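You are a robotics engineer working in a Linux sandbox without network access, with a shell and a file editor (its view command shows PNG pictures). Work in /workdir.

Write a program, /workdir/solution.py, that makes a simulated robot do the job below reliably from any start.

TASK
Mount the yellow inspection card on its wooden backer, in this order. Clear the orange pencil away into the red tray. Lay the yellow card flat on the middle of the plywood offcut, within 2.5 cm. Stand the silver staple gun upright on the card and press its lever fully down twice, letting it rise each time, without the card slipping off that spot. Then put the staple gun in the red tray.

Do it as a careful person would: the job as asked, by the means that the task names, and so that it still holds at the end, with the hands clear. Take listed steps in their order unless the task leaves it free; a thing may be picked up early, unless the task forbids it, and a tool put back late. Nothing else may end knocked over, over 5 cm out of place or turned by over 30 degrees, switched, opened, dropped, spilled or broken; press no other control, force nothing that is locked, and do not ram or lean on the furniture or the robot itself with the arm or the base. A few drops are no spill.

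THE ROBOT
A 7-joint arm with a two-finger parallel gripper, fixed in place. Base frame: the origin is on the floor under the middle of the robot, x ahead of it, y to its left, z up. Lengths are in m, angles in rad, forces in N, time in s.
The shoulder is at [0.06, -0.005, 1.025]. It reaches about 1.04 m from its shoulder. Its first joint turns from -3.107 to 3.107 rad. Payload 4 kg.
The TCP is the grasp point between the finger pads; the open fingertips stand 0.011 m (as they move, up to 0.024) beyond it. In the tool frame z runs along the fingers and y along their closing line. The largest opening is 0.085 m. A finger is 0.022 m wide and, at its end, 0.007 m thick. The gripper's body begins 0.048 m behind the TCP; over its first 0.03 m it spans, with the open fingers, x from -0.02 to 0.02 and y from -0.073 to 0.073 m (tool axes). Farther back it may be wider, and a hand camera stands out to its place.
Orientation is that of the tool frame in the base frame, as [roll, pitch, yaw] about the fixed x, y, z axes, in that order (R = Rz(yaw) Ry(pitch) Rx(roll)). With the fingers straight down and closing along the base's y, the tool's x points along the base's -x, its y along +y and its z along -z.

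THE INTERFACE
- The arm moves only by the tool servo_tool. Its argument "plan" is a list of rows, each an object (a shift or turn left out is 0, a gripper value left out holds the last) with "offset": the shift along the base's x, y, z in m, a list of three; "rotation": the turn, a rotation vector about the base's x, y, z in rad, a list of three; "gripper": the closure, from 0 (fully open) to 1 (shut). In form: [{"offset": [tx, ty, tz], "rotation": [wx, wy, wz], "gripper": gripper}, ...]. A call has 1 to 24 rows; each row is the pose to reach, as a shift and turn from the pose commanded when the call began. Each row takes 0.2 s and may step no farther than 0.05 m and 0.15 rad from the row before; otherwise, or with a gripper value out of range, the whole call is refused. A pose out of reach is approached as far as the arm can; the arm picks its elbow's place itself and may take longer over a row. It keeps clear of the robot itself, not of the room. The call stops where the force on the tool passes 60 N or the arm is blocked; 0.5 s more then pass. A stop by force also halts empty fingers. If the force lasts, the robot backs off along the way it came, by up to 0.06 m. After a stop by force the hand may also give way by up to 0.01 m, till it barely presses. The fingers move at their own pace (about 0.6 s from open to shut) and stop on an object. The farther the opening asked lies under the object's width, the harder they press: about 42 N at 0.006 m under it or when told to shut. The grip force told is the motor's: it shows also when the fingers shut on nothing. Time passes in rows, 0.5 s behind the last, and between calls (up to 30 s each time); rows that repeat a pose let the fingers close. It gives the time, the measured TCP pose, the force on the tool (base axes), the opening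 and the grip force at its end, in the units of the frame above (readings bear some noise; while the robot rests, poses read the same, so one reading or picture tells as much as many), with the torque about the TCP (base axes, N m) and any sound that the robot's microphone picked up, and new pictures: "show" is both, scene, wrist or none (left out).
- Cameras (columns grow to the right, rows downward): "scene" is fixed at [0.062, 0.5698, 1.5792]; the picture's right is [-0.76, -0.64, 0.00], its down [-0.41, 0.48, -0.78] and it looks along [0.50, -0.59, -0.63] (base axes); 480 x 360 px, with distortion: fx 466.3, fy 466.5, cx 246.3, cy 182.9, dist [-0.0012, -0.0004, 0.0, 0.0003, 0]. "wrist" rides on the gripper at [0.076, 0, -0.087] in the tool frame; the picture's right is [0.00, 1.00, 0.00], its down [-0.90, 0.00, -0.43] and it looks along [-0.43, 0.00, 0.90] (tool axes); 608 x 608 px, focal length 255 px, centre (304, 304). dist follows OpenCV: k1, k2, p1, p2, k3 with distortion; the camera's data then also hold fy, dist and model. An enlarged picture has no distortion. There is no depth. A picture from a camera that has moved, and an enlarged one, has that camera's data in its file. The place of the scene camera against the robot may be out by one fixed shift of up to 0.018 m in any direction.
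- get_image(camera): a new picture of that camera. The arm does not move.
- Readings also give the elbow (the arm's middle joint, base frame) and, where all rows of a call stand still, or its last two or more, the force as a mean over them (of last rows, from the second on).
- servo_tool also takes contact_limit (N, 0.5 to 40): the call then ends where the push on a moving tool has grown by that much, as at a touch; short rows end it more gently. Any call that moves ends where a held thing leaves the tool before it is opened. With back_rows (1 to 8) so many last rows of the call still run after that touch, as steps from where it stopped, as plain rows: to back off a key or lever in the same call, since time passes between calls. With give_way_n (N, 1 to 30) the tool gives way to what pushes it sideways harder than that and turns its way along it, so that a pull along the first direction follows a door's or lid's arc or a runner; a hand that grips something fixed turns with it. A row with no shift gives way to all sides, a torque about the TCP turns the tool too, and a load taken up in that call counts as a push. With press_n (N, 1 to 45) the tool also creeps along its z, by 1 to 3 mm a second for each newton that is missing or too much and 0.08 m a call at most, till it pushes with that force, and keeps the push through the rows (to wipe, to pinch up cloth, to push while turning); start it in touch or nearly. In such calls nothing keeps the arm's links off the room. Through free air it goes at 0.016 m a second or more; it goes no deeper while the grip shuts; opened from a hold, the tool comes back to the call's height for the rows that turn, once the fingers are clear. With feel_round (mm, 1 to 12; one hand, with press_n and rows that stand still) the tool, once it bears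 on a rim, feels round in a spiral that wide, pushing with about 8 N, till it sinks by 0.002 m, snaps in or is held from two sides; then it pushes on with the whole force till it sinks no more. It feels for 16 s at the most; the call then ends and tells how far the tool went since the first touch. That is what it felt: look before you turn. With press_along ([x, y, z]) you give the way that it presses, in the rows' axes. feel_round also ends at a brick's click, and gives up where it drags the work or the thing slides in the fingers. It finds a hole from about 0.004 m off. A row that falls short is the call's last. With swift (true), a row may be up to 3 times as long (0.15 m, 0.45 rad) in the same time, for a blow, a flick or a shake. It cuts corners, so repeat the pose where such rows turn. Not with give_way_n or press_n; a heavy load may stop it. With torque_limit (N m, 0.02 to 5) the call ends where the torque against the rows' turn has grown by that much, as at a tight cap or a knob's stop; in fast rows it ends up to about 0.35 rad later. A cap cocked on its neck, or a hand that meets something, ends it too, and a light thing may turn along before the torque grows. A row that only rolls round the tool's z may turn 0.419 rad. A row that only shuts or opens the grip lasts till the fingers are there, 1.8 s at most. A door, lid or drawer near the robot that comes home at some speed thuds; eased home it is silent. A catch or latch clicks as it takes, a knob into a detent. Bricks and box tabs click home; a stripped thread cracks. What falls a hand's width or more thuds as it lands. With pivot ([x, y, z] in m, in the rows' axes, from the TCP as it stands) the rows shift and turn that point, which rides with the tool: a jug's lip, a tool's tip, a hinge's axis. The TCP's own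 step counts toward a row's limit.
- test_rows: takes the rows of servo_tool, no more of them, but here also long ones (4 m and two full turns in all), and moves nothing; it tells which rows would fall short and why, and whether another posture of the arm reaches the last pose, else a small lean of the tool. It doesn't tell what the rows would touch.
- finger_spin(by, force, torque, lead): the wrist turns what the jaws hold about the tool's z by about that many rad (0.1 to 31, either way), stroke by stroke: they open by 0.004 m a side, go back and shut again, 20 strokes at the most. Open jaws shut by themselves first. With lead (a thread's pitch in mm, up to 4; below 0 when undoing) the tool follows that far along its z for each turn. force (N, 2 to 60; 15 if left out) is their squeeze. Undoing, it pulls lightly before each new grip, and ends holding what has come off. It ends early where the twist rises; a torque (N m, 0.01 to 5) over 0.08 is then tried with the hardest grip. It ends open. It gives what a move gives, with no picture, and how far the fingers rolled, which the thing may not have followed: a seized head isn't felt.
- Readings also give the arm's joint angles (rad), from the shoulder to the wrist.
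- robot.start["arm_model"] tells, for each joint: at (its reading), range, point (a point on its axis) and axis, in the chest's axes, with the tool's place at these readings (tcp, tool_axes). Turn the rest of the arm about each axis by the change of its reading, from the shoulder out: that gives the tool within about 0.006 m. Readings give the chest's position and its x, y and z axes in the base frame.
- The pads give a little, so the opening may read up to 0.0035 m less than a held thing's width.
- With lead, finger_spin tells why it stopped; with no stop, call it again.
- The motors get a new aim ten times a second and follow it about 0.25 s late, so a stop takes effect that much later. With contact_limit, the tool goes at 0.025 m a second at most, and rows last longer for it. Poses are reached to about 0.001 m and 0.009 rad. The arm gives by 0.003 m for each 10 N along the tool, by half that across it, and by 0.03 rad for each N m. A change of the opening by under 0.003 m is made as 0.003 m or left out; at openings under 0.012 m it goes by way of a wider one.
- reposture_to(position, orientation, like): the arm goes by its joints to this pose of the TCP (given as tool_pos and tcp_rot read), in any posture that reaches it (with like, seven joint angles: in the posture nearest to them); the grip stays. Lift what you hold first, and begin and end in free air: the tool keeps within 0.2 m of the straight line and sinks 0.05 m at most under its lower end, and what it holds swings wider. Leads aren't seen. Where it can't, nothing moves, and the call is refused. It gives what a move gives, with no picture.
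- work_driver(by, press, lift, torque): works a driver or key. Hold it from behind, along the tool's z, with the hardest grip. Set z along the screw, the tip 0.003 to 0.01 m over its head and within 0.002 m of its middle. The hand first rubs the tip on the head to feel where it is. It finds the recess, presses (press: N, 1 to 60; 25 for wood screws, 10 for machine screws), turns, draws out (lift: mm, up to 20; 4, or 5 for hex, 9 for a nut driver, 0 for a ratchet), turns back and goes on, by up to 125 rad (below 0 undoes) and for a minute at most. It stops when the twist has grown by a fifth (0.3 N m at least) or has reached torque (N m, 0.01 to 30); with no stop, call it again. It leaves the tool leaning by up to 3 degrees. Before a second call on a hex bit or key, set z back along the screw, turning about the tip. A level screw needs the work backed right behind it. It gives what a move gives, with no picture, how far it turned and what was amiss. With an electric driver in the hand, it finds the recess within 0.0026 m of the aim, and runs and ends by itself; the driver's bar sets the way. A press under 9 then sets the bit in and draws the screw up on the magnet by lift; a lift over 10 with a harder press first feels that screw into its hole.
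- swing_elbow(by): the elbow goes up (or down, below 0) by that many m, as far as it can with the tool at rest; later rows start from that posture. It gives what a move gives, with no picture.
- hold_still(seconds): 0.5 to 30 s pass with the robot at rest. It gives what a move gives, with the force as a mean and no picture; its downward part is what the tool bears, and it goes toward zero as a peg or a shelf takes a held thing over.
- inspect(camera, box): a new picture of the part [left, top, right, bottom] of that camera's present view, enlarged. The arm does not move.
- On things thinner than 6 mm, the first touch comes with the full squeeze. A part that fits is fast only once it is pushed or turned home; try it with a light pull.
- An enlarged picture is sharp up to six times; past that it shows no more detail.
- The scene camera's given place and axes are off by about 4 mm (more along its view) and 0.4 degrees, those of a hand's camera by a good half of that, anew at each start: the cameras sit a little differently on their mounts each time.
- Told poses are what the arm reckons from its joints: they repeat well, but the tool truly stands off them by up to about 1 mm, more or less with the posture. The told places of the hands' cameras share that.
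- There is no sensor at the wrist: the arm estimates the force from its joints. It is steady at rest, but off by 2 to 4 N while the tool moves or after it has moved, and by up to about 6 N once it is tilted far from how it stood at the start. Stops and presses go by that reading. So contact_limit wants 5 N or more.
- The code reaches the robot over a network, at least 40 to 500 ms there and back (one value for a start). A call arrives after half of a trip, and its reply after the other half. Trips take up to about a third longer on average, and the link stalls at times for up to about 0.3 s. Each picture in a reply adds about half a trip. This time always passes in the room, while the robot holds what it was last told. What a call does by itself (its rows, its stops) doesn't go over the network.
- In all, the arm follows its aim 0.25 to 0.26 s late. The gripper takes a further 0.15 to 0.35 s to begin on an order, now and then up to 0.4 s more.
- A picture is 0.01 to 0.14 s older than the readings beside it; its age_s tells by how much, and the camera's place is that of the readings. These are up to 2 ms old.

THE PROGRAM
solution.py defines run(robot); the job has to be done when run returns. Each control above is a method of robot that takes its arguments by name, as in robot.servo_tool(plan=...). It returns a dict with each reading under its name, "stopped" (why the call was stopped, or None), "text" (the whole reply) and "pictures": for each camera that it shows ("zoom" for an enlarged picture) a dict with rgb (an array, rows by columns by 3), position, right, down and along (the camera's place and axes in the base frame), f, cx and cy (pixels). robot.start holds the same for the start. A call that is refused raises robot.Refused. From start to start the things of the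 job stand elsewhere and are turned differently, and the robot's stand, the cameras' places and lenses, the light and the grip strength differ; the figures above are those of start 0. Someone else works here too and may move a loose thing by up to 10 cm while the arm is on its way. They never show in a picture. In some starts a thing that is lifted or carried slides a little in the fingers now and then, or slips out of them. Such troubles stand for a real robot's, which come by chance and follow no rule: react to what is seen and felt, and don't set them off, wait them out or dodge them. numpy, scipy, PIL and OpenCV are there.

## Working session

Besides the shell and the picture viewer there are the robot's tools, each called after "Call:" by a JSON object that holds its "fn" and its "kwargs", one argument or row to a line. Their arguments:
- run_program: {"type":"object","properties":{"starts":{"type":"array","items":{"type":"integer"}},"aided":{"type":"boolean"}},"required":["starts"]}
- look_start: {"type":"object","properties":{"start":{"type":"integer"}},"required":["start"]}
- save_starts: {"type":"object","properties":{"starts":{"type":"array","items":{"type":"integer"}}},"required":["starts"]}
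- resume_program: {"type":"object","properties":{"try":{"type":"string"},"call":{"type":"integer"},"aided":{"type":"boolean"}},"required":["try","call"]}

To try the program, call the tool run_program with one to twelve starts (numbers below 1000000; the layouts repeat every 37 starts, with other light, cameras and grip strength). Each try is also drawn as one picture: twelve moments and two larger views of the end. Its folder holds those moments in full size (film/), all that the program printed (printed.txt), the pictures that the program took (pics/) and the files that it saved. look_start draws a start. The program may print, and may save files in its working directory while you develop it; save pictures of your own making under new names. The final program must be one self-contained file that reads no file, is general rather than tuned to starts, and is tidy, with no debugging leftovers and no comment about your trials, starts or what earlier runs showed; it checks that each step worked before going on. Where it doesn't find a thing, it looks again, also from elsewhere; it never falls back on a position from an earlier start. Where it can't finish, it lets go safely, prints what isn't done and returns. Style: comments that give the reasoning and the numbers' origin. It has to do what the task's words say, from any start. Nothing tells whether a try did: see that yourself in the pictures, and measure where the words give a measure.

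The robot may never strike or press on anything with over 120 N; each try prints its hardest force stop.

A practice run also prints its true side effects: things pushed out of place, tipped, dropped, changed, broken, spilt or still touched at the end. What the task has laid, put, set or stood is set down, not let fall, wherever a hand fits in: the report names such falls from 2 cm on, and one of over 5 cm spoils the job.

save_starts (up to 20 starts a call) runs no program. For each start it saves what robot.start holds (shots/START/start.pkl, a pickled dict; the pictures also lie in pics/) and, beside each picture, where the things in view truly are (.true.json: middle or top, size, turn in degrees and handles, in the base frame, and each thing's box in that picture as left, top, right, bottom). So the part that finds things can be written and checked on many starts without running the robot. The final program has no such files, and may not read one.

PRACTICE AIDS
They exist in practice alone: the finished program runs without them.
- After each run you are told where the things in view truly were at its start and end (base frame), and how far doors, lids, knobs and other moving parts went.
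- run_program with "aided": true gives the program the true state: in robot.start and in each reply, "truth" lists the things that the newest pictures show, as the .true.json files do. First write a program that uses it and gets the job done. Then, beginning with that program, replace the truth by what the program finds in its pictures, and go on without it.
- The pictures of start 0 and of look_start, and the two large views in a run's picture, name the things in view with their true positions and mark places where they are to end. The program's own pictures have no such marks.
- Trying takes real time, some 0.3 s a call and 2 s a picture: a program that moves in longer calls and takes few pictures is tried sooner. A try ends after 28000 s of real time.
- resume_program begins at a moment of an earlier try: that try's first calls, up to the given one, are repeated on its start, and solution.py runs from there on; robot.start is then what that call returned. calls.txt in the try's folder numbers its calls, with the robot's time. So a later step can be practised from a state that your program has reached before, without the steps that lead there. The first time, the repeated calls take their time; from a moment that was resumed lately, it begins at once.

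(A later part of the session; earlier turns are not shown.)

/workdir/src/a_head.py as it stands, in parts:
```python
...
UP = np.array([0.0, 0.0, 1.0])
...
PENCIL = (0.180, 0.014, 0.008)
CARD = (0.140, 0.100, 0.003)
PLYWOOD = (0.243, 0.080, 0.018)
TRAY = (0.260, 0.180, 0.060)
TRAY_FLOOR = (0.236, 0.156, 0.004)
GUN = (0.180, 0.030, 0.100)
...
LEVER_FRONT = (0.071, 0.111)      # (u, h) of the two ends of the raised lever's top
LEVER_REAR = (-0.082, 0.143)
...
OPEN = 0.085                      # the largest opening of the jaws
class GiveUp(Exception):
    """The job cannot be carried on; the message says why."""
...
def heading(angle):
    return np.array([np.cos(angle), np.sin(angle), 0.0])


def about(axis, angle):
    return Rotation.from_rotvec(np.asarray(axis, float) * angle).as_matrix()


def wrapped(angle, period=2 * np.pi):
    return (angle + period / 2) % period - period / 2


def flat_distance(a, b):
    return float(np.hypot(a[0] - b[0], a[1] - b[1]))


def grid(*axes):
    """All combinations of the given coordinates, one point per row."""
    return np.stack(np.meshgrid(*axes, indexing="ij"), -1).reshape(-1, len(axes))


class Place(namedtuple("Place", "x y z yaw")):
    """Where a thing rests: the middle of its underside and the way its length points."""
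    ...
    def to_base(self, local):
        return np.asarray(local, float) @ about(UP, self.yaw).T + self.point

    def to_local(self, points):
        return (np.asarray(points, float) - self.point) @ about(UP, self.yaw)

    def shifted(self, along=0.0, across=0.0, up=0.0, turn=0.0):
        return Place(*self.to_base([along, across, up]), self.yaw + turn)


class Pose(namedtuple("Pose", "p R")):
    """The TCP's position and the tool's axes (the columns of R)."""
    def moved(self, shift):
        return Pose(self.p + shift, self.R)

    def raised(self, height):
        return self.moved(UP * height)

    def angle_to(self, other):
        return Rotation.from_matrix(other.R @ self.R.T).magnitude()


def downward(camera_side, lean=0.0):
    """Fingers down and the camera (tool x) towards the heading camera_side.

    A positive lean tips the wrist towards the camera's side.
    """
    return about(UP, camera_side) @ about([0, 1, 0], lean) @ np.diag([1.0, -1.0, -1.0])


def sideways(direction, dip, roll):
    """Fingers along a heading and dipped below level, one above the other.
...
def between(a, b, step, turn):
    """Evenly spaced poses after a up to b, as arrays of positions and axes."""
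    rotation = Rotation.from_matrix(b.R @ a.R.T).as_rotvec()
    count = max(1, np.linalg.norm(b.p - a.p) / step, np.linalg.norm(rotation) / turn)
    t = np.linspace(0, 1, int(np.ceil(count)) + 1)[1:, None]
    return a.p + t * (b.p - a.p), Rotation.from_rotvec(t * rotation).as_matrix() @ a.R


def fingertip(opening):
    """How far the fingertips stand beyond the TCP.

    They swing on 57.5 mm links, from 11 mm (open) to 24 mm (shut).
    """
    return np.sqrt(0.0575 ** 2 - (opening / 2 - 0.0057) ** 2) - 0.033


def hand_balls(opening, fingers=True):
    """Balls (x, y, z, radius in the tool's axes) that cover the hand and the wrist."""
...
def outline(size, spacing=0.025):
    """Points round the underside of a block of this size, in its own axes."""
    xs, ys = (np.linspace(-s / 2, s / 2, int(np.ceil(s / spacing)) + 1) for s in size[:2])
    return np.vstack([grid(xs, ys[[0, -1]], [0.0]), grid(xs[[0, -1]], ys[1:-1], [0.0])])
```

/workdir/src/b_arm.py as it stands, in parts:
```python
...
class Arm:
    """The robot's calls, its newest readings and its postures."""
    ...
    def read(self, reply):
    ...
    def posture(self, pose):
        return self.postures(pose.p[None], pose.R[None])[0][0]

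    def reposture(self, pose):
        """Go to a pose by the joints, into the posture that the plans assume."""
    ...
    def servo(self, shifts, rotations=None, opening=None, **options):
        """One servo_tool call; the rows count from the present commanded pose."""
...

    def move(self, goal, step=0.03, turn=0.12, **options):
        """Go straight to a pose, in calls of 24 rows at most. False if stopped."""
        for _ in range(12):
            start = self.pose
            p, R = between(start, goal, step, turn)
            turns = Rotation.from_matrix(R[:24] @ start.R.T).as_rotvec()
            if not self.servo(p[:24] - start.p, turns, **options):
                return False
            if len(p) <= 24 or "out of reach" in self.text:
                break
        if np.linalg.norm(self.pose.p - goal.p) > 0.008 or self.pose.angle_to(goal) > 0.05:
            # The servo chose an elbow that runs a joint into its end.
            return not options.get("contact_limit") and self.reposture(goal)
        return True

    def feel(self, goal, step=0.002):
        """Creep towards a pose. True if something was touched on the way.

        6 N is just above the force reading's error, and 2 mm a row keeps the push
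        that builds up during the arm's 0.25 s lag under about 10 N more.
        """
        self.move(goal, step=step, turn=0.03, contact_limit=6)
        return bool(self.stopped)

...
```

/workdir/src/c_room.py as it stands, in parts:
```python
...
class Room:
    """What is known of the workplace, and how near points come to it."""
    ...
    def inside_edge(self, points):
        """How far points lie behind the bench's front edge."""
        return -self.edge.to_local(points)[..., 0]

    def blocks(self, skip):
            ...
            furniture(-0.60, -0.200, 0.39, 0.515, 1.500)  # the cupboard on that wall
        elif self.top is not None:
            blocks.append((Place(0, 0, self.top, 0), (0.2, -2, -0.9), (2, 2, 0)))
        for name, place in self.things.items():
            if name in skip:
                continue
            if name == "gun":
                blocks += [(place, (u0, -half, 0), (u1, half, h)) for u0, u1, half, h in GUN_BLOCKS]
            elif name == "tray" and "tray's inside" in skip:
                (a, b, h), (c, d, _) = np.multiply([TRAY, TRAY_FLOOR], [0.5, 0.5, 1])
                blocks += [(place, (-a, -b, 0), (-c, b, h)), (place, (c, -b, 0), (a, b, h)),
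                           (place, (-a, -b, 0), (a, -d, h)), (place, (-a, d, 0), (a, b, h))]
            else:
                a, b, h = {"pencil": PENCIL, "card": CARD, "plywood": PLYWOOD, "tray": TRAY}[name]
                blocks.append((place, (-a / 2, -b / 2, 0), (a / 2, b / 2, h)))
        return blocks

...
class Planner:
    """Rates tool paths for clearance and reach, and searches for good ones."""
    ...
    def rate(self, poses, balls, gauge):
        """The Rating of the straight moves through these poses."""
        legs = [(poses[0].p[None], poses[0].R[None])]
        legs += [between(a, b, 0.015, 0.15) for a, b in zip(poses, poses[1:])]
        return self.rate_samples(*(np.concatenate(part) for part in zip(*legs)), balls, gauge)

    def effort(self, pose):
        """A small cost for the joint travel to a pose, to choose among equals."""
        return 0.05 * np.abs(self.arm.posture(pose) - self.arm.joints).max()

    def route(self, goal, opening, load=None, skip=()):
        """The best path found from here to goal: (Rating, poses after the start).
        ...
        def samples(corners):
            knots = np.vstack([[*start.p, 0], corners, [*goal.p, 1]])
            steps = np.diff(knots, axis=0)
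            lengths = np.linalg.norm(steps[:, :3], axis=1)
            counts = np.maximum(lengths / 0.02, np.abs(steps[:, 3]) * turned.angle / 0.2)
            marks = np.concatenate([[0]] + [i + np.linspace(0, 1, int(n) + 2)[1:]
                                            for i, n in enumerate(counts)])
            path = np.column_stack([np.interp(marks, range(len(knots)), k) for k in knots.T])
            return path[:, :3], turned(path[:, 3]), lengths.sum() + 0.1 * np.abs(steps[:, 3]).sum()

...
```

```bash
cd /workdir; python3 - <<'E'
s=open('src/b_arm.py').read()
a=s.index('    def move(self, goal'); b=s.index('    def feel(self')
s=s[:a]+'''    def follow(self, poses, step=0.025, **options):
        """Go through these poses in straight legs, in calls of 24 rows. False if stopped."""
        legs = [between(a, b, step, 0.14) for a, b in zip([self.pose] + poses, poses)]
        p, R = (np.concatenate(part) for part in zip(*legs))
        for first in range(0, len(p), 20):
            start, rows = self.pose, slice(first, first + 20)
            if not self.servo(p[rows] - start.p,
                              Rotation.from_matrix(R[rows] @ start.R.T).as_rotvec(), **options):
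                return False
            aim = Pose(p[rows][-1], R[rows][-1])
            if np.linalg.norm(self.pose.p - aim.p) > 0.008 or self.pose.angle_to(aim) > 0.05:
                # The servo chose an elbow that ran a joint into its end.
                if "contact_limit" in options or not self.reposture(aim):
                    return False
        return True

'''+s[b:]
s=s.replace("self.move(goal, step=step, turn=0.03, contact_limit=6)","self.follow([goal], step, contact_limit=6)")
s=s.replace("in calls of 24 rows.","20 rows a call.")
open('src/b_arm.py','w').write(s)
s=open('src/c_room.py').read()
s=s.replace("turned.angle / 0.2)","turned.angle / 0.135)")
open('src/c_room.py','w').write(s)
E
cat > src/e_job.py <<'E'
# ------------------------------------------------------------------ the job

Option = namedtuple("Option", "cost gap poses extra", defaults=[None])


class Setback(Exception):
    """One attempt went wrong; the step looks again and starts over."""


def best_of(options, what):
    """The cheapest option. The outline of clutter errs on the large side, by 1 cm or so."""
    usable = [option for option in options if option.gap > -0.012]
    if not usable:
        raise Setback(f"no room to {what}")
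    return min(usable, key=lambda option: option.cost)


def carried(pose, old, new):
    """The tool pose that has a thing at new, if this pose holds it at old."""
    return Pose(new.to_base(old.to_local(pose.p)), about(UP, new.yaw - old.yaw) @ pose.R)


def in_hand(pose, points):
    return (points - pose.p) @ pose.R


def with_load(opening, load):
    return np.vstack([hand_balls(opening), np.c_[load, np.zeros(len(load))]])


GUN_POINTS = np.vstack([
    outline(GUN, 0.03), outline(GUN, 0.03) + [0, 0, 0.07], grid([-0.08, -0.02], [-0.025, 0.025], [0]),
    grid([0.09], [-0.015, 0.015], [0.1]), grid([-0.085], [-0.015, 0.015], [0.143])])


class Job:
    TRIES = 6

    def __init__(self, robot):
        self.arm = Arm(robot)
        self.room = Room()
        self.planner = Planner(self.arm, self.room)
        self.eyes = Eyes(robot, self.room)
        self.things = self.room.things
        self.presses = 0

    # -------------------------------------------------------------- moving and looking

    def go(self, poses, step=0.025):
        if not self.arm.follow(poses, step):
            raise Setback(f"the arm was stopped ({self.arm.stopped})")

    def travel(self, goal, load=None, skip=()):
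        """Go to a pose in free air by the best route that the planner finds."""
        arm = self.arm
        if np.linalg.norm(goal.p - arm.pose.p) < 0.002 and arm.pose.angle_to(goal) < 0.02:
            return
        if np.abs(arm.posture(arm.pose) - arm.joints).max() > 0.6:
            arm.reposture(arm.pose)
        rating, poses = self.planner.route(goal, arm.opening, load, skip)
        if rating.gap < -0.012:
            raise Setback("no free way")
        self.go(poses)

    def hover_over(self, name, plan):
        """Go to the first pose of plan(place) till the thing is seen to be still there."""
        for _ in range(4):
            before = self.things[name]
            self.travel(plan(before).poses[0])
            if not self.eyes.look(name):
                self.locate(name)
            elif flat_distance(before, self.things[name]) < 0.012 \
                    and abs(wrapped(before.yaw - self.things[name].yaw)) < 0.15:
                return plan(self.things[name])
        raise Setback(f"the {name} does not stay put")

    def viewpoint(self, target, load=None, skip=()):
        """A free pose from which the camera sees target clear of the fingers."""
        balls = hand_balls(self.arm.opening) if load is None else with_load(self.arm.opening, load)
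        gauge = self.room.gauge(skip)
        outward = np.arctan2(*(target - self.arm.shoulder)[1::-1])
        options = []
        for side in np.arange(12) * np.pi / 6:
            for slant in (0.0, 0.3, 0.6):
                for distance in (0.30, 0.25, 0.36):
                    R = about(heading(outward - np.pi / 2), slant) @ downward(outward + side)
                    pose = Pose(target - distance * R[:, 2] - R @ CAMERA, R)
                    cost, gap = self.planner.rate([pose], balls, gauge)
                    cost += 2 * self.planner.effort(pose) + 0.7 * slant + abs(distance - 0.3)
                    options.append(Option(cost, gap, [pose]))
        return best_of(options, "look").poses[0]

    def locate(self, *names):
        """Look at things from close above the first; search for any that is not there."""
        for attempt in range(3):
            self.travel(self.viewpoint(self.things[names[0]].point))
            before = self.things[names[0]]
            if self.eyes.look(*names):
                if flat_distance(before, self.things[names[0]]) < 0.05:
                    return self.things[names[0]]
            else:
                self.survey()
        raise Setback(f"the {' or '.join(names)} cannot be seen")

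    def survey(self):
        """Look over the bench from three places near the robot, high above everything."""
        arm = self.arm
        self.eyes.forget()
        azimuths = sorted((-0.6, 0.0, 0.6), key=lambda a: a * -np.sign(arm.pose.p[1]))
        for azimuth in azimuths:
            pose = Pose(arm.shoulder + 0.37 * heading(azimuth) + 0.19 * UP, downward(azimuth, -0.35))
            if self.room.edge is None:
                arm.reposture(pose)
            else:
                self.travel(pose)
            self.eyes.snap()
        self.eyes.search()

    def back_off(self):
        """After a setback: let go of anything, and rise till the fingers are free."""
        arm = self.arm
        arm.servo([[0, 0, 0]])
        arm.grip(min(OPEN, max(arm.opening + 0.03, 0.05)))
        back = -arm.pose.R[:, 2]
        arm.follow([arm.pose.moved(0.05 * back + 0.04 * UP)], 0.015)
        arm.grip(OPEN)

    def repeat(self, done, attempt, what):
        """Attempt a step till it is seen to be done."""
        for count in range(self.TRIES + 1):
            try:
                if done():
                    return
                if count < self.TRIES:
                    attempt()
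            except Setback as setback:
                print(f"{what}: {setback}; looking again")
                self.back_off()
        raise GiveUp(what)

    def set_down(self, pose, load_gap=0.012):
        """Lower what is held till it is felt to rest, at pose or near it."""
        self.go([pose.raised(load_gap)], 0.012)
        if not self.arm.feel(pose.raised(-0.012)):
            raise Setback("nothing was felt underneath")

    # -------------------------------------------------------------- the pencil

    def in_tray(self, name, size):
        """Whether the thing lies on the tray's floor, both ends inside its walls."""
        place, tray = self.things[name], self.things["tray"]
        ends = tray.to_local(place.to_base([[-size[0] / 2, 0, 0], [size[0] / 2, 0, 0]]))
        return bool((np.abs(ends[:, :2]) < np.array(TRAY[:2]) / 2).all())

    def pencil_cleared(self):
        self.locate("pencil")
        return self.in_tray("pencil", PENCIL)

    def plan_pencil_grip(self, pencil):
        gauge = self.room.gauge(("pencil", "plywood", "card", "bench"))
        options = []
        for along in (-0.008, 0.02, -0.035):    # the sharpened end is the lighter one
            for turn in (0, np.pi):
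                grip = Pose(pencil.to_base([along, 0, fingertip(0.045)]), downward(pencil.yaw + turn))
                poses = [grip.raised(0.11), grip]
                cost, gap = self.planner.rate(poses, hand_balls(0.045), gauge)
                cost += self.planner.effort(poses[0]) + 5 * abs(along + 0.008)
                options.append(Option(cost, gap, poses))
        return best_of(options, "take the pencil")

    def plan_pencil_drop(self, grip, pencil, load):
        """Along one long wall of the tray, which leaves the middle to the gun."""
        tray = self.things["tray"]
        gauge = self.room.gauge(("pencil", "bench", "tray's inside"))
        options = []
        for along, across, turn in grid([0, -0.015, 0.015], [-0.04, 0.04, -0.033, 0.033], [0, np.pi]):
            down = carried(grip, pencil, tray.shifted(along, across, TRAY_FLOOR[2], turn))
            poses = [down.raised(TRAY[2] + 0.025), down]
            cost, gap = self.planner.rate(poses, with_load(0.03, load), gauge)
            cost += self.planner.effort(down) + 10 * (0.04 - abs(across))
            options.append(Option(cost, gap, poses))
        return best_of(options, "put the pencil in the tray")

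    def move_pencil(self):
        arm = self.arm
        self.locate("tray")
        hover, grip = self.hover_over("pencil", self.plan_pencil_grip).poses
        pencil = self.things["pencil"]
        # The fingertips find what the pencil lies on, then leave room for the
        # 2.5 mm that they stretch while shutting.
        arm.follow([hover], opening=0.045)
        self.go([grip.raised(0.02)])
        if not arm.feel(grip.raised(-0.012)) or arm.pose.p[2] > grip.p[2] + 0.006:
            raise Setback("the fingers did not come down beside the pencil")
        self.eyes.felt("pencil", arm.pose.p[2] - fingertip(0.045))
        pencil = self.things["pencil"]
        arm.servo([0.0035 * UP])
        arm.grip(0.0)
        grip = arm.pose
        self.go([grip.raised(0.025)], 0.01)
        self.check_grip(0.008, 0.02)
        load = in_hand(grip, pencil.to_base(outline(PENCIL)))
        for _ in range(3):
            tray = self.things["tray"]
            self.travel(self.plan_pencil_drop(grip, pencil, load).poses[0], load, ("pencil",))
            self.check_grip(0.008, 0.02)
            self.eyes.look("tray")
            if flat_distance(tray, self.things["tray"]) < 0.01:
                break
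        hover, down = self.plan_pencil_drop(grip, pencil, load).poses
        self.go([hover])
        self.set_down(down)
        arm.servo([0.001 * UP])
        arm.grip(0.03)
        self.things["pencil"] = self.placed(grip, pencil)
        self.go([hover.raised(0.01)])
        arm.grip(OPEN)

    def check_grip(self, least, most):
        if not least < self.arm.opening < most:
            raise Setback(f"the jaws are {self.arm.opening * 1000:.0f} mm apart: nothing is held")

    def placed(self, grip, old):
        """Where a thing is now that was at old when it was taken with the pose grip."""
        now = self.arm.pose
        turn = Rotation.from_matrix(now.R @ grip.R.T).as_rotvec()[2]
        return Place(*(now.p + about(UP, turn) @ (old.point - grip.p)), old.yaw + turn)

    # -------------------------------------------------------------- the card

    EDGE_MARGIN = 0.014   # the card's middle stays this far behind the edge, so it can't tip

    def card_offset(self):
        return flat_distance(self.things["card"], self.things["plywood"])

    def card_on_plywood(self):
        card, plywood = self.things["card"], self.things["plywood"]
        along, across, _ = np.abs(plywood.to_local(card.point))
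        return along < PLYWOOD[0] / 2 and across < PLYWOOD[1] / 2

    def card_laid(self):
        self.locate("card")
        if self.card_offset() < 0.2:
            self.locate("plywood", "card")
        return self.card_offset() < 0.008

    def plan_card_grip(self, card):
        """Level fingers round the part of the card that stands out over the edge.

        The arm only reaches there with the hand at a slant to the edge. The tips go
        in till their inner corner is 5 mm from the bench.
        """
        room = self.room
        gauge = room.gauge(("card", "bench"))
        corners = card.to_base(outline(CARD, 0.005))
        options = []
        for slant in np.radians([0, 15, 30, 38, 45, 52, 58, -15, -30, -38, -45, -52, -58]):
            direction = room.edge.yaw + np.pi + slant
            ahead, left = heading(direction), heading(direction + np.pi / 2)
            for aside in (0, -0.012, 0.012, -0.024, 0.024):
                line = card.point + aside * left
                back = (room.inside_edge(line) + 0.005 + 0.011 * abs(np.sin(slant))) / np.cos(slant)
                tip = line - back * ahead
                behind, beside = (tip - corners) @ ahead, np.abs((corners - tip) @ left)
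                hold = np.sort(behind[(behind > 0) & (beside < 0.011)])
                if len(hold) < 3:
                    continue
                # No deeper than the 37 mm pads, and clear of the knuckles behind them.
                spare = max(0, hold[0] - 0.026, behind[beside < 0.025].max() - 0.048)
                depth = hold[0] - spare
                if depth < 0.01:
                    continue
                # 2 mm high: better to lift the card than to bend it over the edge.
                point = tip - (spare + fingertip(0)) * ahead + (CARD[2] / 2 + 0.002) * UP
                for roll in (-1, 1):
                    grip = Pose(point, sideways(direction, 0, roll))
                    before = grip.moved(-0.035 * ahead + 0.035 * heading(room.edge.yaw))
                    poses = [before.raised(0.05), before, grip.moved(-0.035 * ahead), grip]
                    cost, gap = self.planner.rate(poses, hand_balls(0.03, fingers=False), gauge)
                    cost += 8 * abs(aside) + 40 * max(0.024 - depth, 0)
                    options.append(Option(cost, gap - 0.014, poses))
        return best_of(options, "take the card")

    def plan_card_spot(self, card):
        """Where on the edge the card can be slid to and best be taken from."""
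        room = self.room
        gauge = room.gauge(("card", "bench"))
        out = (room.inside_edge(card.point) - self.EDGE_MARGIN) * heading(room.edge.yaw)
        options = []
        for shift in (0, -0.02, 0.02, -0.05, 0.05, -0.09, 0.09, -0.14, 0.14):
            slide = out + shift * heading(room.edge.yaw + np.pi / 2)
            spot = Place(*(card.point + slide), card.yaw)
            swept = card.to_base(outline(CARD)) + np.linspace(0.2, 1, 6)[:, None, None] * slide
            try:
                cost = self.plan_card_grip(spot).cost + self.plan_drag(card, spot).cost
            except Setback:
                continue
            gap = gauge(swept + 0.004 * UP).min()
            options.append(Option(cost + 4 * abs(shift) + 60 * max(0.012 - gap, 0), gap, [], spot))
        return best_of(options, "slide the card to the edge").extra

    def plan_drag(self, card, goal):
        """Shut fingertips on the card, on a part that stays supported, and the way to go."""
        room = self.room
        gauge = room.gauge(("card", "plywood", "bench"))
        slide = (goal.point - card.point) * [1, 1, 0]
        on_plywood = card.z > room.top + PLYWOOD[2] / 2
        options = []
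        for along, across in grid([0, -0.03, 0.03], [0, -0.015, 0.015, -0.03, 0.03]):
            point = card.to_base([along, across, CARD[2] + fingertip(0)])
            if on_plywood:
                local = np.abs(self.things["plywood"].to_local([point, point + slide]))[:, :2]
                support = (np.array(PLYWOOD[:2]) / 2 - local).min()
            else:
                support = room.inside_edge(np.array([point, point + slide])).min()
            if support < 0.012:
                continue
            for side in np.arange(4) * np.pi / 2:
                press = Pose(point, downward(room.edge.yaw + side))
                poses = [press.raised(0.10), press, press.moved(slide), press.moved(slide + 0.10 * UP)]
                cost, gap = self.planner.rate(poses, hand_balls(0), gauge)
                cost += (self.planner.effort(press) + 3 * np.hypot(along, across)
                         + 20 * max(0.025 - support, 0))
                options.append(Option(cost, gap, poses))
        return best_of(options, "slide the card")

    def drag_card(self, goal_for):
        """Press on the card and slide it to goal_for(card); then look where it got."""
        arm = self.arm
        hover, press, end, _ = self.hover_over(
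            "card", lambda card: self.plan_drag(card, goal_for(card))).poses
        arm.follow([hover], opening=0.0)
        self.go([press.raised(0.015)])
        if not arm.feel(press.raised(-0.012)) or arm.pose.p[2] > press.p[2] + 0.007:
            raise Setback("the fingers did not come down on the card")
        self.eyes.felt("card", arm.pose.p[2] - fingertip(0) - CARD[2])
        # The rubber tips grip better than wood does, so 6 N on the card is enough.
        arm.servo(np.zeros((3, 3)), press_n=6)
        slide = (end.p - arm.pose.p) * [1, 1, 0]
        count = int(np.clip(np.linalg.norm(slide) / 0.005, 1, 21))
        arm.servo([slide * min(i / count, 1) for i in range(1, count + 3)], press_n=6)
        card = self.things["card"]
        self.things["card"] = Place(*(card.point + (arm.pose.p - press.p) * [1, 1, 0]), card.yaw)
        arm.servo([0.004 * i * UP for i in range(1, 6)])
        self.go([arm.pose.raised(0.08)])
        arm.grip(OPEN)

    def plan_card_lay(self, load, roll):
        """Lay the held card's far side on the plywood, lower it, and slip out from under it.

        The knuckles need the hand to dip by 25 degrees. Once the jaws are open the
        card's near side rides on the lower pad; at 45 degrees that is steep enough
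        to slide out from under it rather than drag it along.
        """
        plywood = self.things["plywood"]
        gauge = self.room.gauge(("card", "plywood"))
        centre, tip = load.mean(0), fingertip(0)
        reach = load[:, 2].max() - tip
        length = np.linalg.svd(load - centre)[2][0]
        first, second, jaws = np.radians(25), np.radians(45), 0.03
        options = []
        for direction in plywood.yaw + np.radians(np.arange(0, 360, 7.5)):
            ahead = heading(direction)
            level, low, steep = (sideways(direction, dip, roll) for dip in (0, first, second))
            far = plywood.point + PLYWOOD[2] * UP - level @ centre + (tip + reach) * ahead
            point = far + (CARD[2] / 2 + 0.002) * UP - reach * low[:, 2]
            point[2] = max(point[2], far[2] + 0.023)
            touch = Pose(point - tip * low[:, 2], low)
            lower_tip = np.array([0, -roll * jaws / 2, fingertip(jaws)])
            rest = touch.p + low @ lower_tip - 0.008 * ahead
            rest[2] = far[2] + 0.0075
            lowered = Pose(rest - steep @ lower_tip, steep)
            out = lowered.moved(-0.045 * ahead)
            poses = [touch.raised(0.03), touch, lowered, out, out.raised(0.06)]
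            cost, gap = self.planner.rate(poses, hand_balls(jaws, fingers=False), gauge)
            skew = abs(wrapped(np.arctan2(*(level @ length)[1::-1]) - plywood.yaw, np.pi))
            options.append(Option(cost + 1.5 * skew, gap, poses, skew))
        return best_of(options, "lay the card")

    def move_card(self):
        arm, room = self.arm, self.room
        if self.card_on_plywood():
            self.drag_card(lambda card: self.things["plywood"])
            return
        self.locate("plywood")
        self.locate("card")
        spot = self.plan_card_spot(self.things["card"])
        for _ in range(4):
            self.eyes.measure_edge()
            card = self.things["card"]
            if abs(room.inside_edge(card.point) - self.EDGE_MARGIN) < 0.004 \
                    and flat_distance(card, spot) < 0.015:
                break
            self.drag_card(self.plan_card_spot)
            self.locate("card")
            spot = self.plan_card_spot(self.things["card"])
        card = self.things["card"]
        poses = self.plan_card_grip(card).poses
        self.travel(poses[0])
        arm.grip(0.03)
        self.go(poses[1:3])
        if arm.feel(poses[3], 0.004):
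            raise Setback("the fingers met something at the edge")
        self.go([poses[3]])
        arm.grip(0.0)
        grip = arm.pose
        load = in_hand(grip, card.to_base(outline(CARD) + CARD[2] / 2 * UP)) * [1, 0, 1]
        roll = np.sign(grip.R[2, 1])
        self.go([grip.raised(0.045)], 0.01)
        self.eyes.snap()
        poses = self.plan_card_lay(load, roll).poses
        self.travel(poses[0], load, ("card",))
        self.eyes.snap()
        self.go([poses[1]], 0.006)
        self.eyes.snap()
        arm.grip(0.03)
        self.go([poses[2]], 0.004)
        self.eyes.snap()
        self.go([poses[3]], 0.005)
        self.go([poses[4]])
        self.things["card"] = self.things["plywood"].shifted(up=PLYWOOD[2])
        arm.grip(OPEN)

    # -------------------------------------------------------------- the staple gun

    GUN_SETBACK = 0.018   # the gun stands this far back, which brings its nose onto the card

    def gun_entries(self, gun, lean, side):
        """Ways in to a grip on the gun's top bar, astride the lever, over its middle.

        The lever slopes down to the nose, so the hand may lean and come from that side.
        """
        R = about(heading(gun.yaw + np.pi / 2), lean) @ downward(gun.yaw + side)
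        grip = Pose(gun.to_base([0.01, 0, 0.075]) - 0.013 * R[:, 2], R)
        nose = heading(gun.yaw)
        return [[grip.raised(0.095), grip],
                [grip.moved(0.045 * nose + 0.085 * UP), grip],
                [grip.moved(0.10 * nose + 0.07 * UP), grip.moved(0.03 * nose + 0.005 * UP), grip]]

    def rate_entry(self, gun, lean, side, skip):
        gauge = self.room.gauge(("gun", "bench", "card", "plywood") + skip)
        options = []
        for i, poses in enumerate(self.gun_entries(gun, lean, side)):
            cost, gap = self.planner.rate(poses, hand_balls(0.07), gauge)
            options.append(Option(cost + 0.1 * i, gap, poses))
        return min(options, key=lambda option: option.cost)

    def spots_on_card(self):
        """Along the plywood, either way round, so that the whole sole is backed."""
        card, plywood = self.things["card"], self.things["plywood"]
        for turn in (0, np.pi):
            middle = Place(card.x, card.y, plywood.z + PLYWOOD[2] + CARD[2], plywood.yaw + turn)
            yield 0.0, middle.shifted(-self.GUN_SETBACK)

    def spots_in_tray(self):
        """Upright along the tray, beside the pencil."""
        tray = self.things["tray"]
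        pencil = self.things["pencil"].to_base(outline(PENCIL, 0.02))
        for along, across, turn in grid([0, -0.012, 0.012], np.linspace(-0.04, 0.04, 9), [0, np.pi]):
            spot = tray.shifted(along, across, TRAY_FLOOR[2], turn)
            gap = np.abs(spot.to_local(pencil)[:, 1]).min() - 0.025
            yield 100 * max(0.018 - gap, 0) + 12 * abs(along) + 4 * abs(across), spot

    def plan_gun_drop(self, lean, side, spots, rise):
        gauge = self.room.gauge(("gun", "bench", "card", "plywood", "pencil", "tray's inside"))
        options = []
        for cost, spot in sorted(spots(), key=lambda item: item[0])[:24]:
            leave = self.rate_entry(spot, lean, side, ("tray's inside",))
            down = leave.poses[-1]
            load = in_hand(down, spot.to_base(GUN_POINTS))
            lower = self.planner.rate([down.raised(rise), down], with_load(0.035, load), gauge)
            cost += leave.cost + lower.cost
            options.append(Option(cost, min(leave.gap, lower.gap), leave.poses, spot))
        return options

    def plan_gun_grip(self, gun, spots, rise):
        """The grip that suits both where the gun stands and where it has to go."""
        options = []
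        for lean, side in grid([0.1, 0.25, 0.4], [0, np.pi]):
            take = self.rate_entry(gun, lean, side, ("tray's inside",))
            for drop in self.plan_gun_drop(lean, side, spots, rise):
                turn = np.abs(self.arm.posture(take.poses[-1]) - self.arm.posture(drop.poses[-1]))[6]
                cost = take.cost + drop.cost + 0.25 * turn + self.planner.effort(take.poses[0])
                options.append(Option(cost + 0.5 * abs(lean - 0.2), min(take.gap, drop.gap),
                                      take.poses, (lean, side)))
        return best_of(options, "move the staple gun")

    def move_gun(self, target, spots, rise):
        """Take the gun to one of spots(), which depend on the place of the thing target."""
        arm = self.arm
        option = self.hover_over("gun", lambda gun: self.plan_gun_grip(gun, spots, rise))
        gun = self.things["gun"]
        arm.follow(option.poses[:1], opening=0.07)
        for pose in option.poses[1:]:
            if arm.feel(pose, 0.005):
                raise Setback("the fingers met something on the way to the gun")
        arm.grip(0.0)
        self.check_grip(0.02, 0.05)
        grip = arm.pose
        load = in_hand(grip, gun.to_base(GUN_POINTS))
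        self.go([grip.raised(0.02)], 0.006)

        def plan():
            return best_of([drop._replace(cost=drop.cost + 5 * self.planner.effort(drop.poses[-1]))
                            for drop in self.plan_gun_drop(*option.extra, spots, rise)],
                           "set the gun down")
        for _ in range(3):
            before = self.things[target]
            self.travel(plan().poses[-1].raised(rise), load, ("gun",))
            self.check_grip(0.02, 0.05)
            self.eyes.look(target)
            if flat_distance(before, self.things[target]) < 0.01:
                break
        drop = plan()
        self.go([drop.poses[-1].raised(rise)])
        self.set_down(drop.poses[-1])
        arm.grip(0.07)
        self.things["gun"] = drop.extra
        self.go(drop.poses[::-1][1:], 0.015)
        arm.grip(OPEN)

    def gun_on_card(self):
        self.locate("gun")
        gun, card, plywood = (self.things[name] for name in ("gun", "card", "plywood"))
        along, across, _ = gun.to_local(card.point)
        return (abs(along - self.GUN_SETBACK) < 0.012 and abs(across) < 0.015
                and abs(wrapped(gun.yaw - plywood.yaw, np.pi)) < 0.2)

    def plan_press(self, gun):
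        """Shut fingertips on the lever, 35 mm behind the gun's middle.

        Farther back the push would fall behind the card and lift the nose.
        """
        gauge = self.room.gauge(("gun",))
        top = np.interp(-0.035 - 0.011, *np.transpose([LEVER_REAR, LEVER_FRONT]))
        options = []
        for side in (0, np.pi):
            touch = Pose(gun.to_base([-0.035, 0, top + fingertip(0)]), downward(gun.yaw + side))
            poses = [touch.raised(0.04), touch, touch.raised(-0.035)]
            cost, gap = self.planner.rate(poses, hand_balls(0), gauge)
            options.append(Option(cost + self.planner.effort(touch) + 0.1 * side, gap, poses))
        return best_of(options, "press the lever")

    def press_lever(self):
        """Push the lever to its stop and let it up again."""
        arm = self.arm
        hover, touch, _ = self.hover_over("gun", self.plan_press).poses
        gun = self.things["gun"]
        arm.follow([hover], opening=0.0)
        self.go([touch.raised(0.012)])
        if not arm.feel(touch.raised(-0.012)):
            raise Setback("the lever is not up where it was seen")
        first = arm.pose.p[2]
        # The fingers follow the lever's arc, 4 mm backwards over its 33 mm stroke.
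        # The arm gives way under the load, so it takes more than 33 mm of rows.
        stroke = -UP - 0.07 * heading(gun.yaw)
        arm.servo([0.005 * i * stroke for i in range(1, 7)])
        for _ in range(12):
            height, push = arm.pose.p[2], arm.force[2]
            arm.servo([0.002 * stroke, 0.004 * stroke])
            log("press", first - arm.pose.p[2], arm.force, arm.text.count("heard"))
            at_stop = height - arm.pose.p[2] < 0.0007 and arm.force[2] > push + 2
            if at_stop or arm.stopped or arm.force[2] > 48:
                break
        depth = first - arm.pose.p[2]
        arm.servo([0.008 * i * -stroke for i in range(1, 11)])
        self.go([hover])
        arm.grip(OPEN)
        if not at_stop or depth < 0.028:
            raise Setback("the lever did not reach its stop")
        self.presses += 1

    def staple(self):
        if self.gun_on_card():
            self.press_lever()
        else:
            self.move_gun("card", self.spots_on_card, 0.02)

    def gun_put_away(self):
        self.locate("gun")
        return self.in_tray("gun", GUN)

    def put_gun_away(self):
        self.locate("tray", "pencil")
        self.move_gun("tray", self.spots_in_tray, TRAY[2] + 0.015)

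    def run(self):
        self.survey()
        self.repeat(self.pencil_cleared, self.move_pencil, "putting the pencil in the tray")
        self.repeat(self.card_laid, self.move_card, "laying the card on the plywood")
        self.repeat(lambda: self.presses >= 2, self.staple, "stapling the card")
        self.repeat(self.gun_put_away, self.put_gun_away, "putting the staple gun in the tray")


def run(robot):
    job = Job(robot)
    try:
        job.run()
    except GiveUp as reason:
        print(f"Not done: {reason}, nor what follows it.")
    else:
        print("Done.")
E
cat > dev/truth_eyes.py <<'E'
CAMERA = np.array([0.076, 0.0, -0.087])
import pickle, time
NAMES={'pencil':'carpenter pencil','card':'inspection placard','plywood':'plywood offcut','tray':'punch list tray','gun':'staple gun'}
def log(*a):
    print('   ',*[np.round(x,4) if isinstance(x,(float,np.ndarray)) else x for x in a])
def true_place(t):
    c=t.get('centre',t.get('top')); z=t['foot_top_z'][0] if 'foot_top_z' in t else c[2]-0.004
    return Place(c[0],c[1],z,np.radians(t['yaw']))
class Eyes:
    def __init__(s,robot,room):
        s.robot,s.room,s.n,s.truth=robot,room,0,{}
        s.take(robot.start)
    def take(s,r):
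        s.now={}
        for t in r['truth']:
            for k,v in NAMES.items():
                if t['name']==v: s.truth[k]=s.now[k]=t
    def snap(s,tag=''):
        import sys
        r=s.robot.get_image(camera='wrist'); s.take(r); s.n+=1
        f=sys._getframe(1); chain=[]
        while f and f.f_code.co_name!='run': chain.append(f.f_code.co_name); f=f.f_back
        pickle.dump(dict(pic=r['pictures']['wrist'],truth=dict(s.truth),now=list(s.now),chain=chain,tag=tag,opening=JOB.arm.opening,pose=tuple(JOB.arm.pose)),open(f'v{s.n:03d}.pkl','wb'))
        log('snap',s.n,'/'.join(chain[::-1][-3:]),tag,'w',JOB.arm.opening,{k:(s.now[k].get('centre'),s.now[k]['yaw'],s.now[k].get('tilt')) for k in (tag or ('card',)) if k in s.now})
    def forget(s): pass
    def felt(s,name,z): log('felt',name,z-s.room.things[name].z)
    def measure_edge(s): pass
    def look(s,*names):
        s.snap(names)
        for k,t in s.now.items(): s.room.things[k]=true_place(t)
        return all(n in s.now for n in names)
    def search(s):
        room=s.room
        for k,t in s.truth.items(): room.things[k]=true_place(t)
        if room.edge is None:
            p=room.things['plywood']; yaw=p.yaw+np.radians(112); yaw=round(yaw/(np.pi/2))*np.pi/2
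            o=Place(*(p.point-about(UP,yaw)@[0.42,-0.019,0.88]),yaw)
            room.top=0.88; room.edge=Place(*o.to_base([0.7,-0.2,0.88]),yaw-np.pi/2); room.end=-0.40
            corner=np.array([0,-0.8,0.87]); g=grid(np.arange(130),np.arange(160),np.arange(40))*0.01+corner; occ=np.zeros(len(g),bool)
            for x,y,a in ((0.748,0.07,80),(0.852,-0.012,110)):
                l=Place(*o.to_base([x,y,0.88]),yaw+np.radians(a)).to_local(g)
                occ|=(abs(l[:,0]-0.012)<0.06)&(abs(l[:,1])<0.04)&(l[:,2]<0.085)
                occ|=(abs(l[:,0]-0.007)<0.03)&(abs(l[:,1])<0.02)&(l[:,2]<0.2)
                occ|=(l[:,0]>-0.062)&(l[:,0]<0.09)&(np.hypot(l[:,1],l[:,2]-0.208)<0.035)
                occ|=(l[:,0]>0)&(l[:,0]<0.17)&(np.hypot(l[:,1],l[:,2]-0.208)<0.008)
            room.clutter=(corner,0.01,ndimage.distance_transform_edt(~occ.reshape(130,160,40))*0.01-0.004)
E
cat > dev/hooks.py <<'E'

# ---- dev hooks
_init=Job.__init__
def _i(self,robot):
    global JOB; JOB=self; _init(self,robot)
Job.__init__=_i
_route=Planner.route
def _r(self,goal,*a,**k):
    t=time.process_time(); r=_route(self,goal,*a,**k); log('route',goal.p,'cost',float(r[0].cost),'gap',float(r[0].gap),'n',len(r[1]),'cpu',round(time.process_time()-t,1)); return r
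Planner.route=_r
_read=Arm.read
def _rd(self,reply):
    _read(self,reply); self.clock=reply['clock']
    ex=[l for l in reply['text'].split('\n') if l.startswith(('heard','out of reach'))]
    if reply['stopped'] or ex: log('t',reply['clock'],self.pose.p,'F',self.force,'w',self.opening,(reply['stopped'] or '')[:70],ex)
Arm.read=_rd
_rep=Arm.reposture
def _rp(self,pose):
    q=self.joints; r=_rep(self,pose); log('reposture',r,np.round(q,2),'->',np.round(self.joints,2)); return r
Arm.reposture=_rp
E
cat > dev/build.sh <<'E'
#!/bin/bash
cd /workdir
case $1 in
truth) cat src/a_head.py src/b_arm.py src/c_room.py dev/truth_eyes.py src/e_job.py dev/hooks.py > solution.py;;
dev) cat src/a_head.py src/b_arm.py src/c_room.py src/d_eyes.py src/e_job.py dev/hooks_eyes.py dev/hooks.py > solution.py;;
final) cat src/a_head.py src/b_arm.py src/c_room.py src/d_eyes.py src/e_job.py > solution.py;;
esac
python3 -m py_compile solution.py
E
chmod +x dev/build.sh; dev/build.sh truth
```

```text
(no output)
```

Call:
{"fn": "run_program", "kwargs": {
  "starts": [13],
  "aided": true
}}

```text
start 13: the program ran to its end; ended at 180 s after 93 calls; force stops 0; side effects: permit on the floor; permit was dropped, not set down; picture: runs/006_start13/film.png
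truly, at the start (base frame, m): carpenter pencil middle [0.42, -0.031, 0.902], turned -90.0 degrees; punch list tray top [0.59, 0.25, 0.884], turned 0.0 degrees; inspection placard middle [0.649, -0.136, 0.881], turned 0.0 degrees; plywood offcut middle [0.42, -0.019, 0.889], turned -112.0 degrees; staple gun middle [0.59, 0.03, 0.93], turned -90.0 degrees; staple gun lever middle [0.59, 0.04, 1.003], turned to -0.0 degrees (shut 0.0, open 17.0); punch list tray middle [0.59, 0.25, 0.91], turned 0.0 degrees; impact driver direction switch middle [0.744, 0.049, 1.126], turned to 0.0 degrees (shut 0.0, open 50.0); impact driver chuck middle [0.759, 0.134, 1.088], turned to -0.0 degrees (shut 0.0, open 360.0); impact driver middle [0.748, 0.07, 1.028], turned 80.0 degrees; impact driver trigger middle [0.756, 0.116, 1.029], slid to -0.0 (shut 0.0, open 0.008); cordless drill chuck middle [0.822, 0.071, 1.088], turned to 0.0 degrees (shut 0.0, open 360.0); battery pack release button middle [0.76, 0.142, 0.921], turned to -0.0 degrees (shut 0.0, open 14.0); battery pack middle [0.75, 0.083, 0.909], turned 80.0 degrees
truly, at the end (base frame, m): carpenter pencil middle [0.59, 0.217, 0.888], turned 0.0 degrees; punch list tray top [0.59, 0.25, 0.884], turned 0.0 degrees; inspection placard middle [0.604, -0.457, 0.001], turned -22.0 degrees; plywood offcut middle [0.42, -0.019, 0.889], turned -112.0 degrees; staple gun middle [0.59, 0.03, 0.93], turned -90.0 degrees; staple gun lever middle [0.59, 0.04, 1.003], turned to -0.0 degrees (shut 0.0, open 17.0); cordless drill direction switch middle [0.86, -0.033, 1.126], turned to -0.0 degrees (shut 0.0, open 50.0); impact driver middle [0.748, 0.07, 1.028], turned 80.0 degrees; cordless drill middle [0.852, -0.012, 1.028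], turned 110.0 degrees; impact driver chuck middle [0.759, 0.134, 1.088], turned to -0.0 degrees (shut 0.0, open 360.0); cordless drill trigger middle [0.837, 0.031, 1.029], slid to -0.0 (shut 0.0, open 0.008); impact driver trigger middle [0.756, 0.116, 1.029], slid to -0.0 (shut 0.0, open 0.008); battery pack middle [0.75, 0.083, 0.909], turned 80.0 degrees; battery pack middle [0.848, -0.001, 0.909], turned 110.0 degrees; battery pack release button middle [0.828, 0.056, 0.921], turned to -0.0 degrees (shut 0.0, open 14.0)
truly, parts that move: staple gun lever turns from 0 (shut) to 17 (open) degrees: -0 at the start, -0 to -0 on the way, -0 at the end; impact driver direction switch turns from 0 (shut) to 50 (open) degrees: 0 at the start, 0 to 0 on the way, 0 at the end; impact driver chuck turns from 0 (shut) to 360 (open) degrees: -0 at the start, -0 to -0 on the way, -0 at the end; impact driver trigger slides from 0 (shut) to 8 (open) mm: -0 at the start, -0 to -0 on the way, -0 at the end; cordless drill chuck turns from 0 (shut) to 360 (open) degrees: 0 at the start, 0 to 0 on the way, 0 at the end; battery pack release button turns from 0 (shut) to 14 (open) degrees: -0 at the start, -0 to -0 on the way, -0 at the end; cordless drill direction switch turns from 0 (shut) to 50 (open) degrees: -0 at the start, -0 to -0 on the way, -0 at the end; cordless drill trigger slides from 0 (shut) to 8 (open) mm: -0 at the start, -0 to -0 on the way, -0 at the end
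n 12 cpu 0.0
    snap 14 repeat/move_card  w 0.0029 {'card': ([0.65, -0.186, 0.927], 0.0, 0)}
    route [0.3969 0.0205 0.9913] cost 22.7154 gap -1.0 n 23 cpu 0.9
laying the card on the plywood: no free way; looking again
    route [ 0.5775 -0.1631  1.093 ] cost 0.2651 gap 0.0432 n 12 cpu 0.0
    t 141.8 [ 0.5781 -0.1636  1.0924] F [-0.2  0.3 -1.1] w 0.0853  ['heard: thud']
    snap 15 card_laid/locate/look ('card',) w 0.0853 {'card': ([0.604, -0.457, 0.001], -22.0, 0)}
laying the card on the plywood: no room to look; looking again
laying the card on the plywood: no room to look; looking again
    t 153.9 [ 0.5773 -0.1626  1.1908] F [-1.1 -0.2 -0.5] w 0.0853  ['out of reach, approached as far as the arm can: row 1 (row 1: joint 6 at its end (1 is at the shoulder); short by 0.007 m and 0.0 rad)']
    reposture False [-0.3   0.68 -0.    0.4   0.01  2.06 -0.  ] -> [-0.3   0.68 -0.    0.4   0.01  2.06 -0.  ]
laying the card on the plywood: no room to look; looking again
    t 160.0 [ 0.5759 -0.1633  1.1934] F [-0.6  0.4 -0.9] w 0.0853  ['out of reach, approached as far as the arm can: row 1 (row 1: joint 6 at its end (1 is at the shoulder); short by 0.012 m and 0.0 rad)']
    reposture False [-0.3   0.67 -0.    0.42  0.01  2.05 -0.  ] -> [-0.3   0.67 -0.    0.42  0.01  2.05 -0.  ]
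laying the card on the plywood: no room to look; looking again
    t 166.0 [ 0.5749 -0.1628  1.1964] F [ 0.3 -0.1 -0.6] w 0.0853  ['out of reach, approached as far as the arm can: row 1 (row 1: joint 6 at its end (1 is at the shoulder); short by 0.012 m and 0.0 rad)']
    reposture False [-0.3   0.67 -0.    0.4   0.01  2.06 -0.  ] -> [-0.3   0.67 -0.    0.4   0.01  2.06 -0.  ]
laying the card on the plywood: no room to look; looking again
    t 172.1 [ 0.5743 -0.1624  1.1989] F [-0.2  0.4  0.1] w 0.0853  ['out of reach, approached as far as the arm can: row 1 (row 1: joint 6 at its end (1 is at the shoulder); short by 0.012 m and 0.0 rad)']
    reposture False [-0.3   0.66 -0.    0.41  0.01  2.05 -0.  ] -> [-0.3   0.66 -0.    0.41  0.01  2.05 -0.  ]
laying the card on the plywood: no room to look; looking again
    t 178.1 [ 0.5736 -0.162   1.2018] F [ 0.2 -0.1 -1.9] w 0.0853  ['out of reach, approached as far as the arm can: row 1 (row 1: joint 6 at its end (1 is at the shoulder); short by 0.012 m and 0.0 rad)']
    reposture False [-0.3   0.66 -0.    0.39  0.01  2.06 -0.  ] -> [-0.3   0.66 -0.    0.39  0.01  2.06 -0.  ]
Not done: laying the card on the plywood, nor what follows it.
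```

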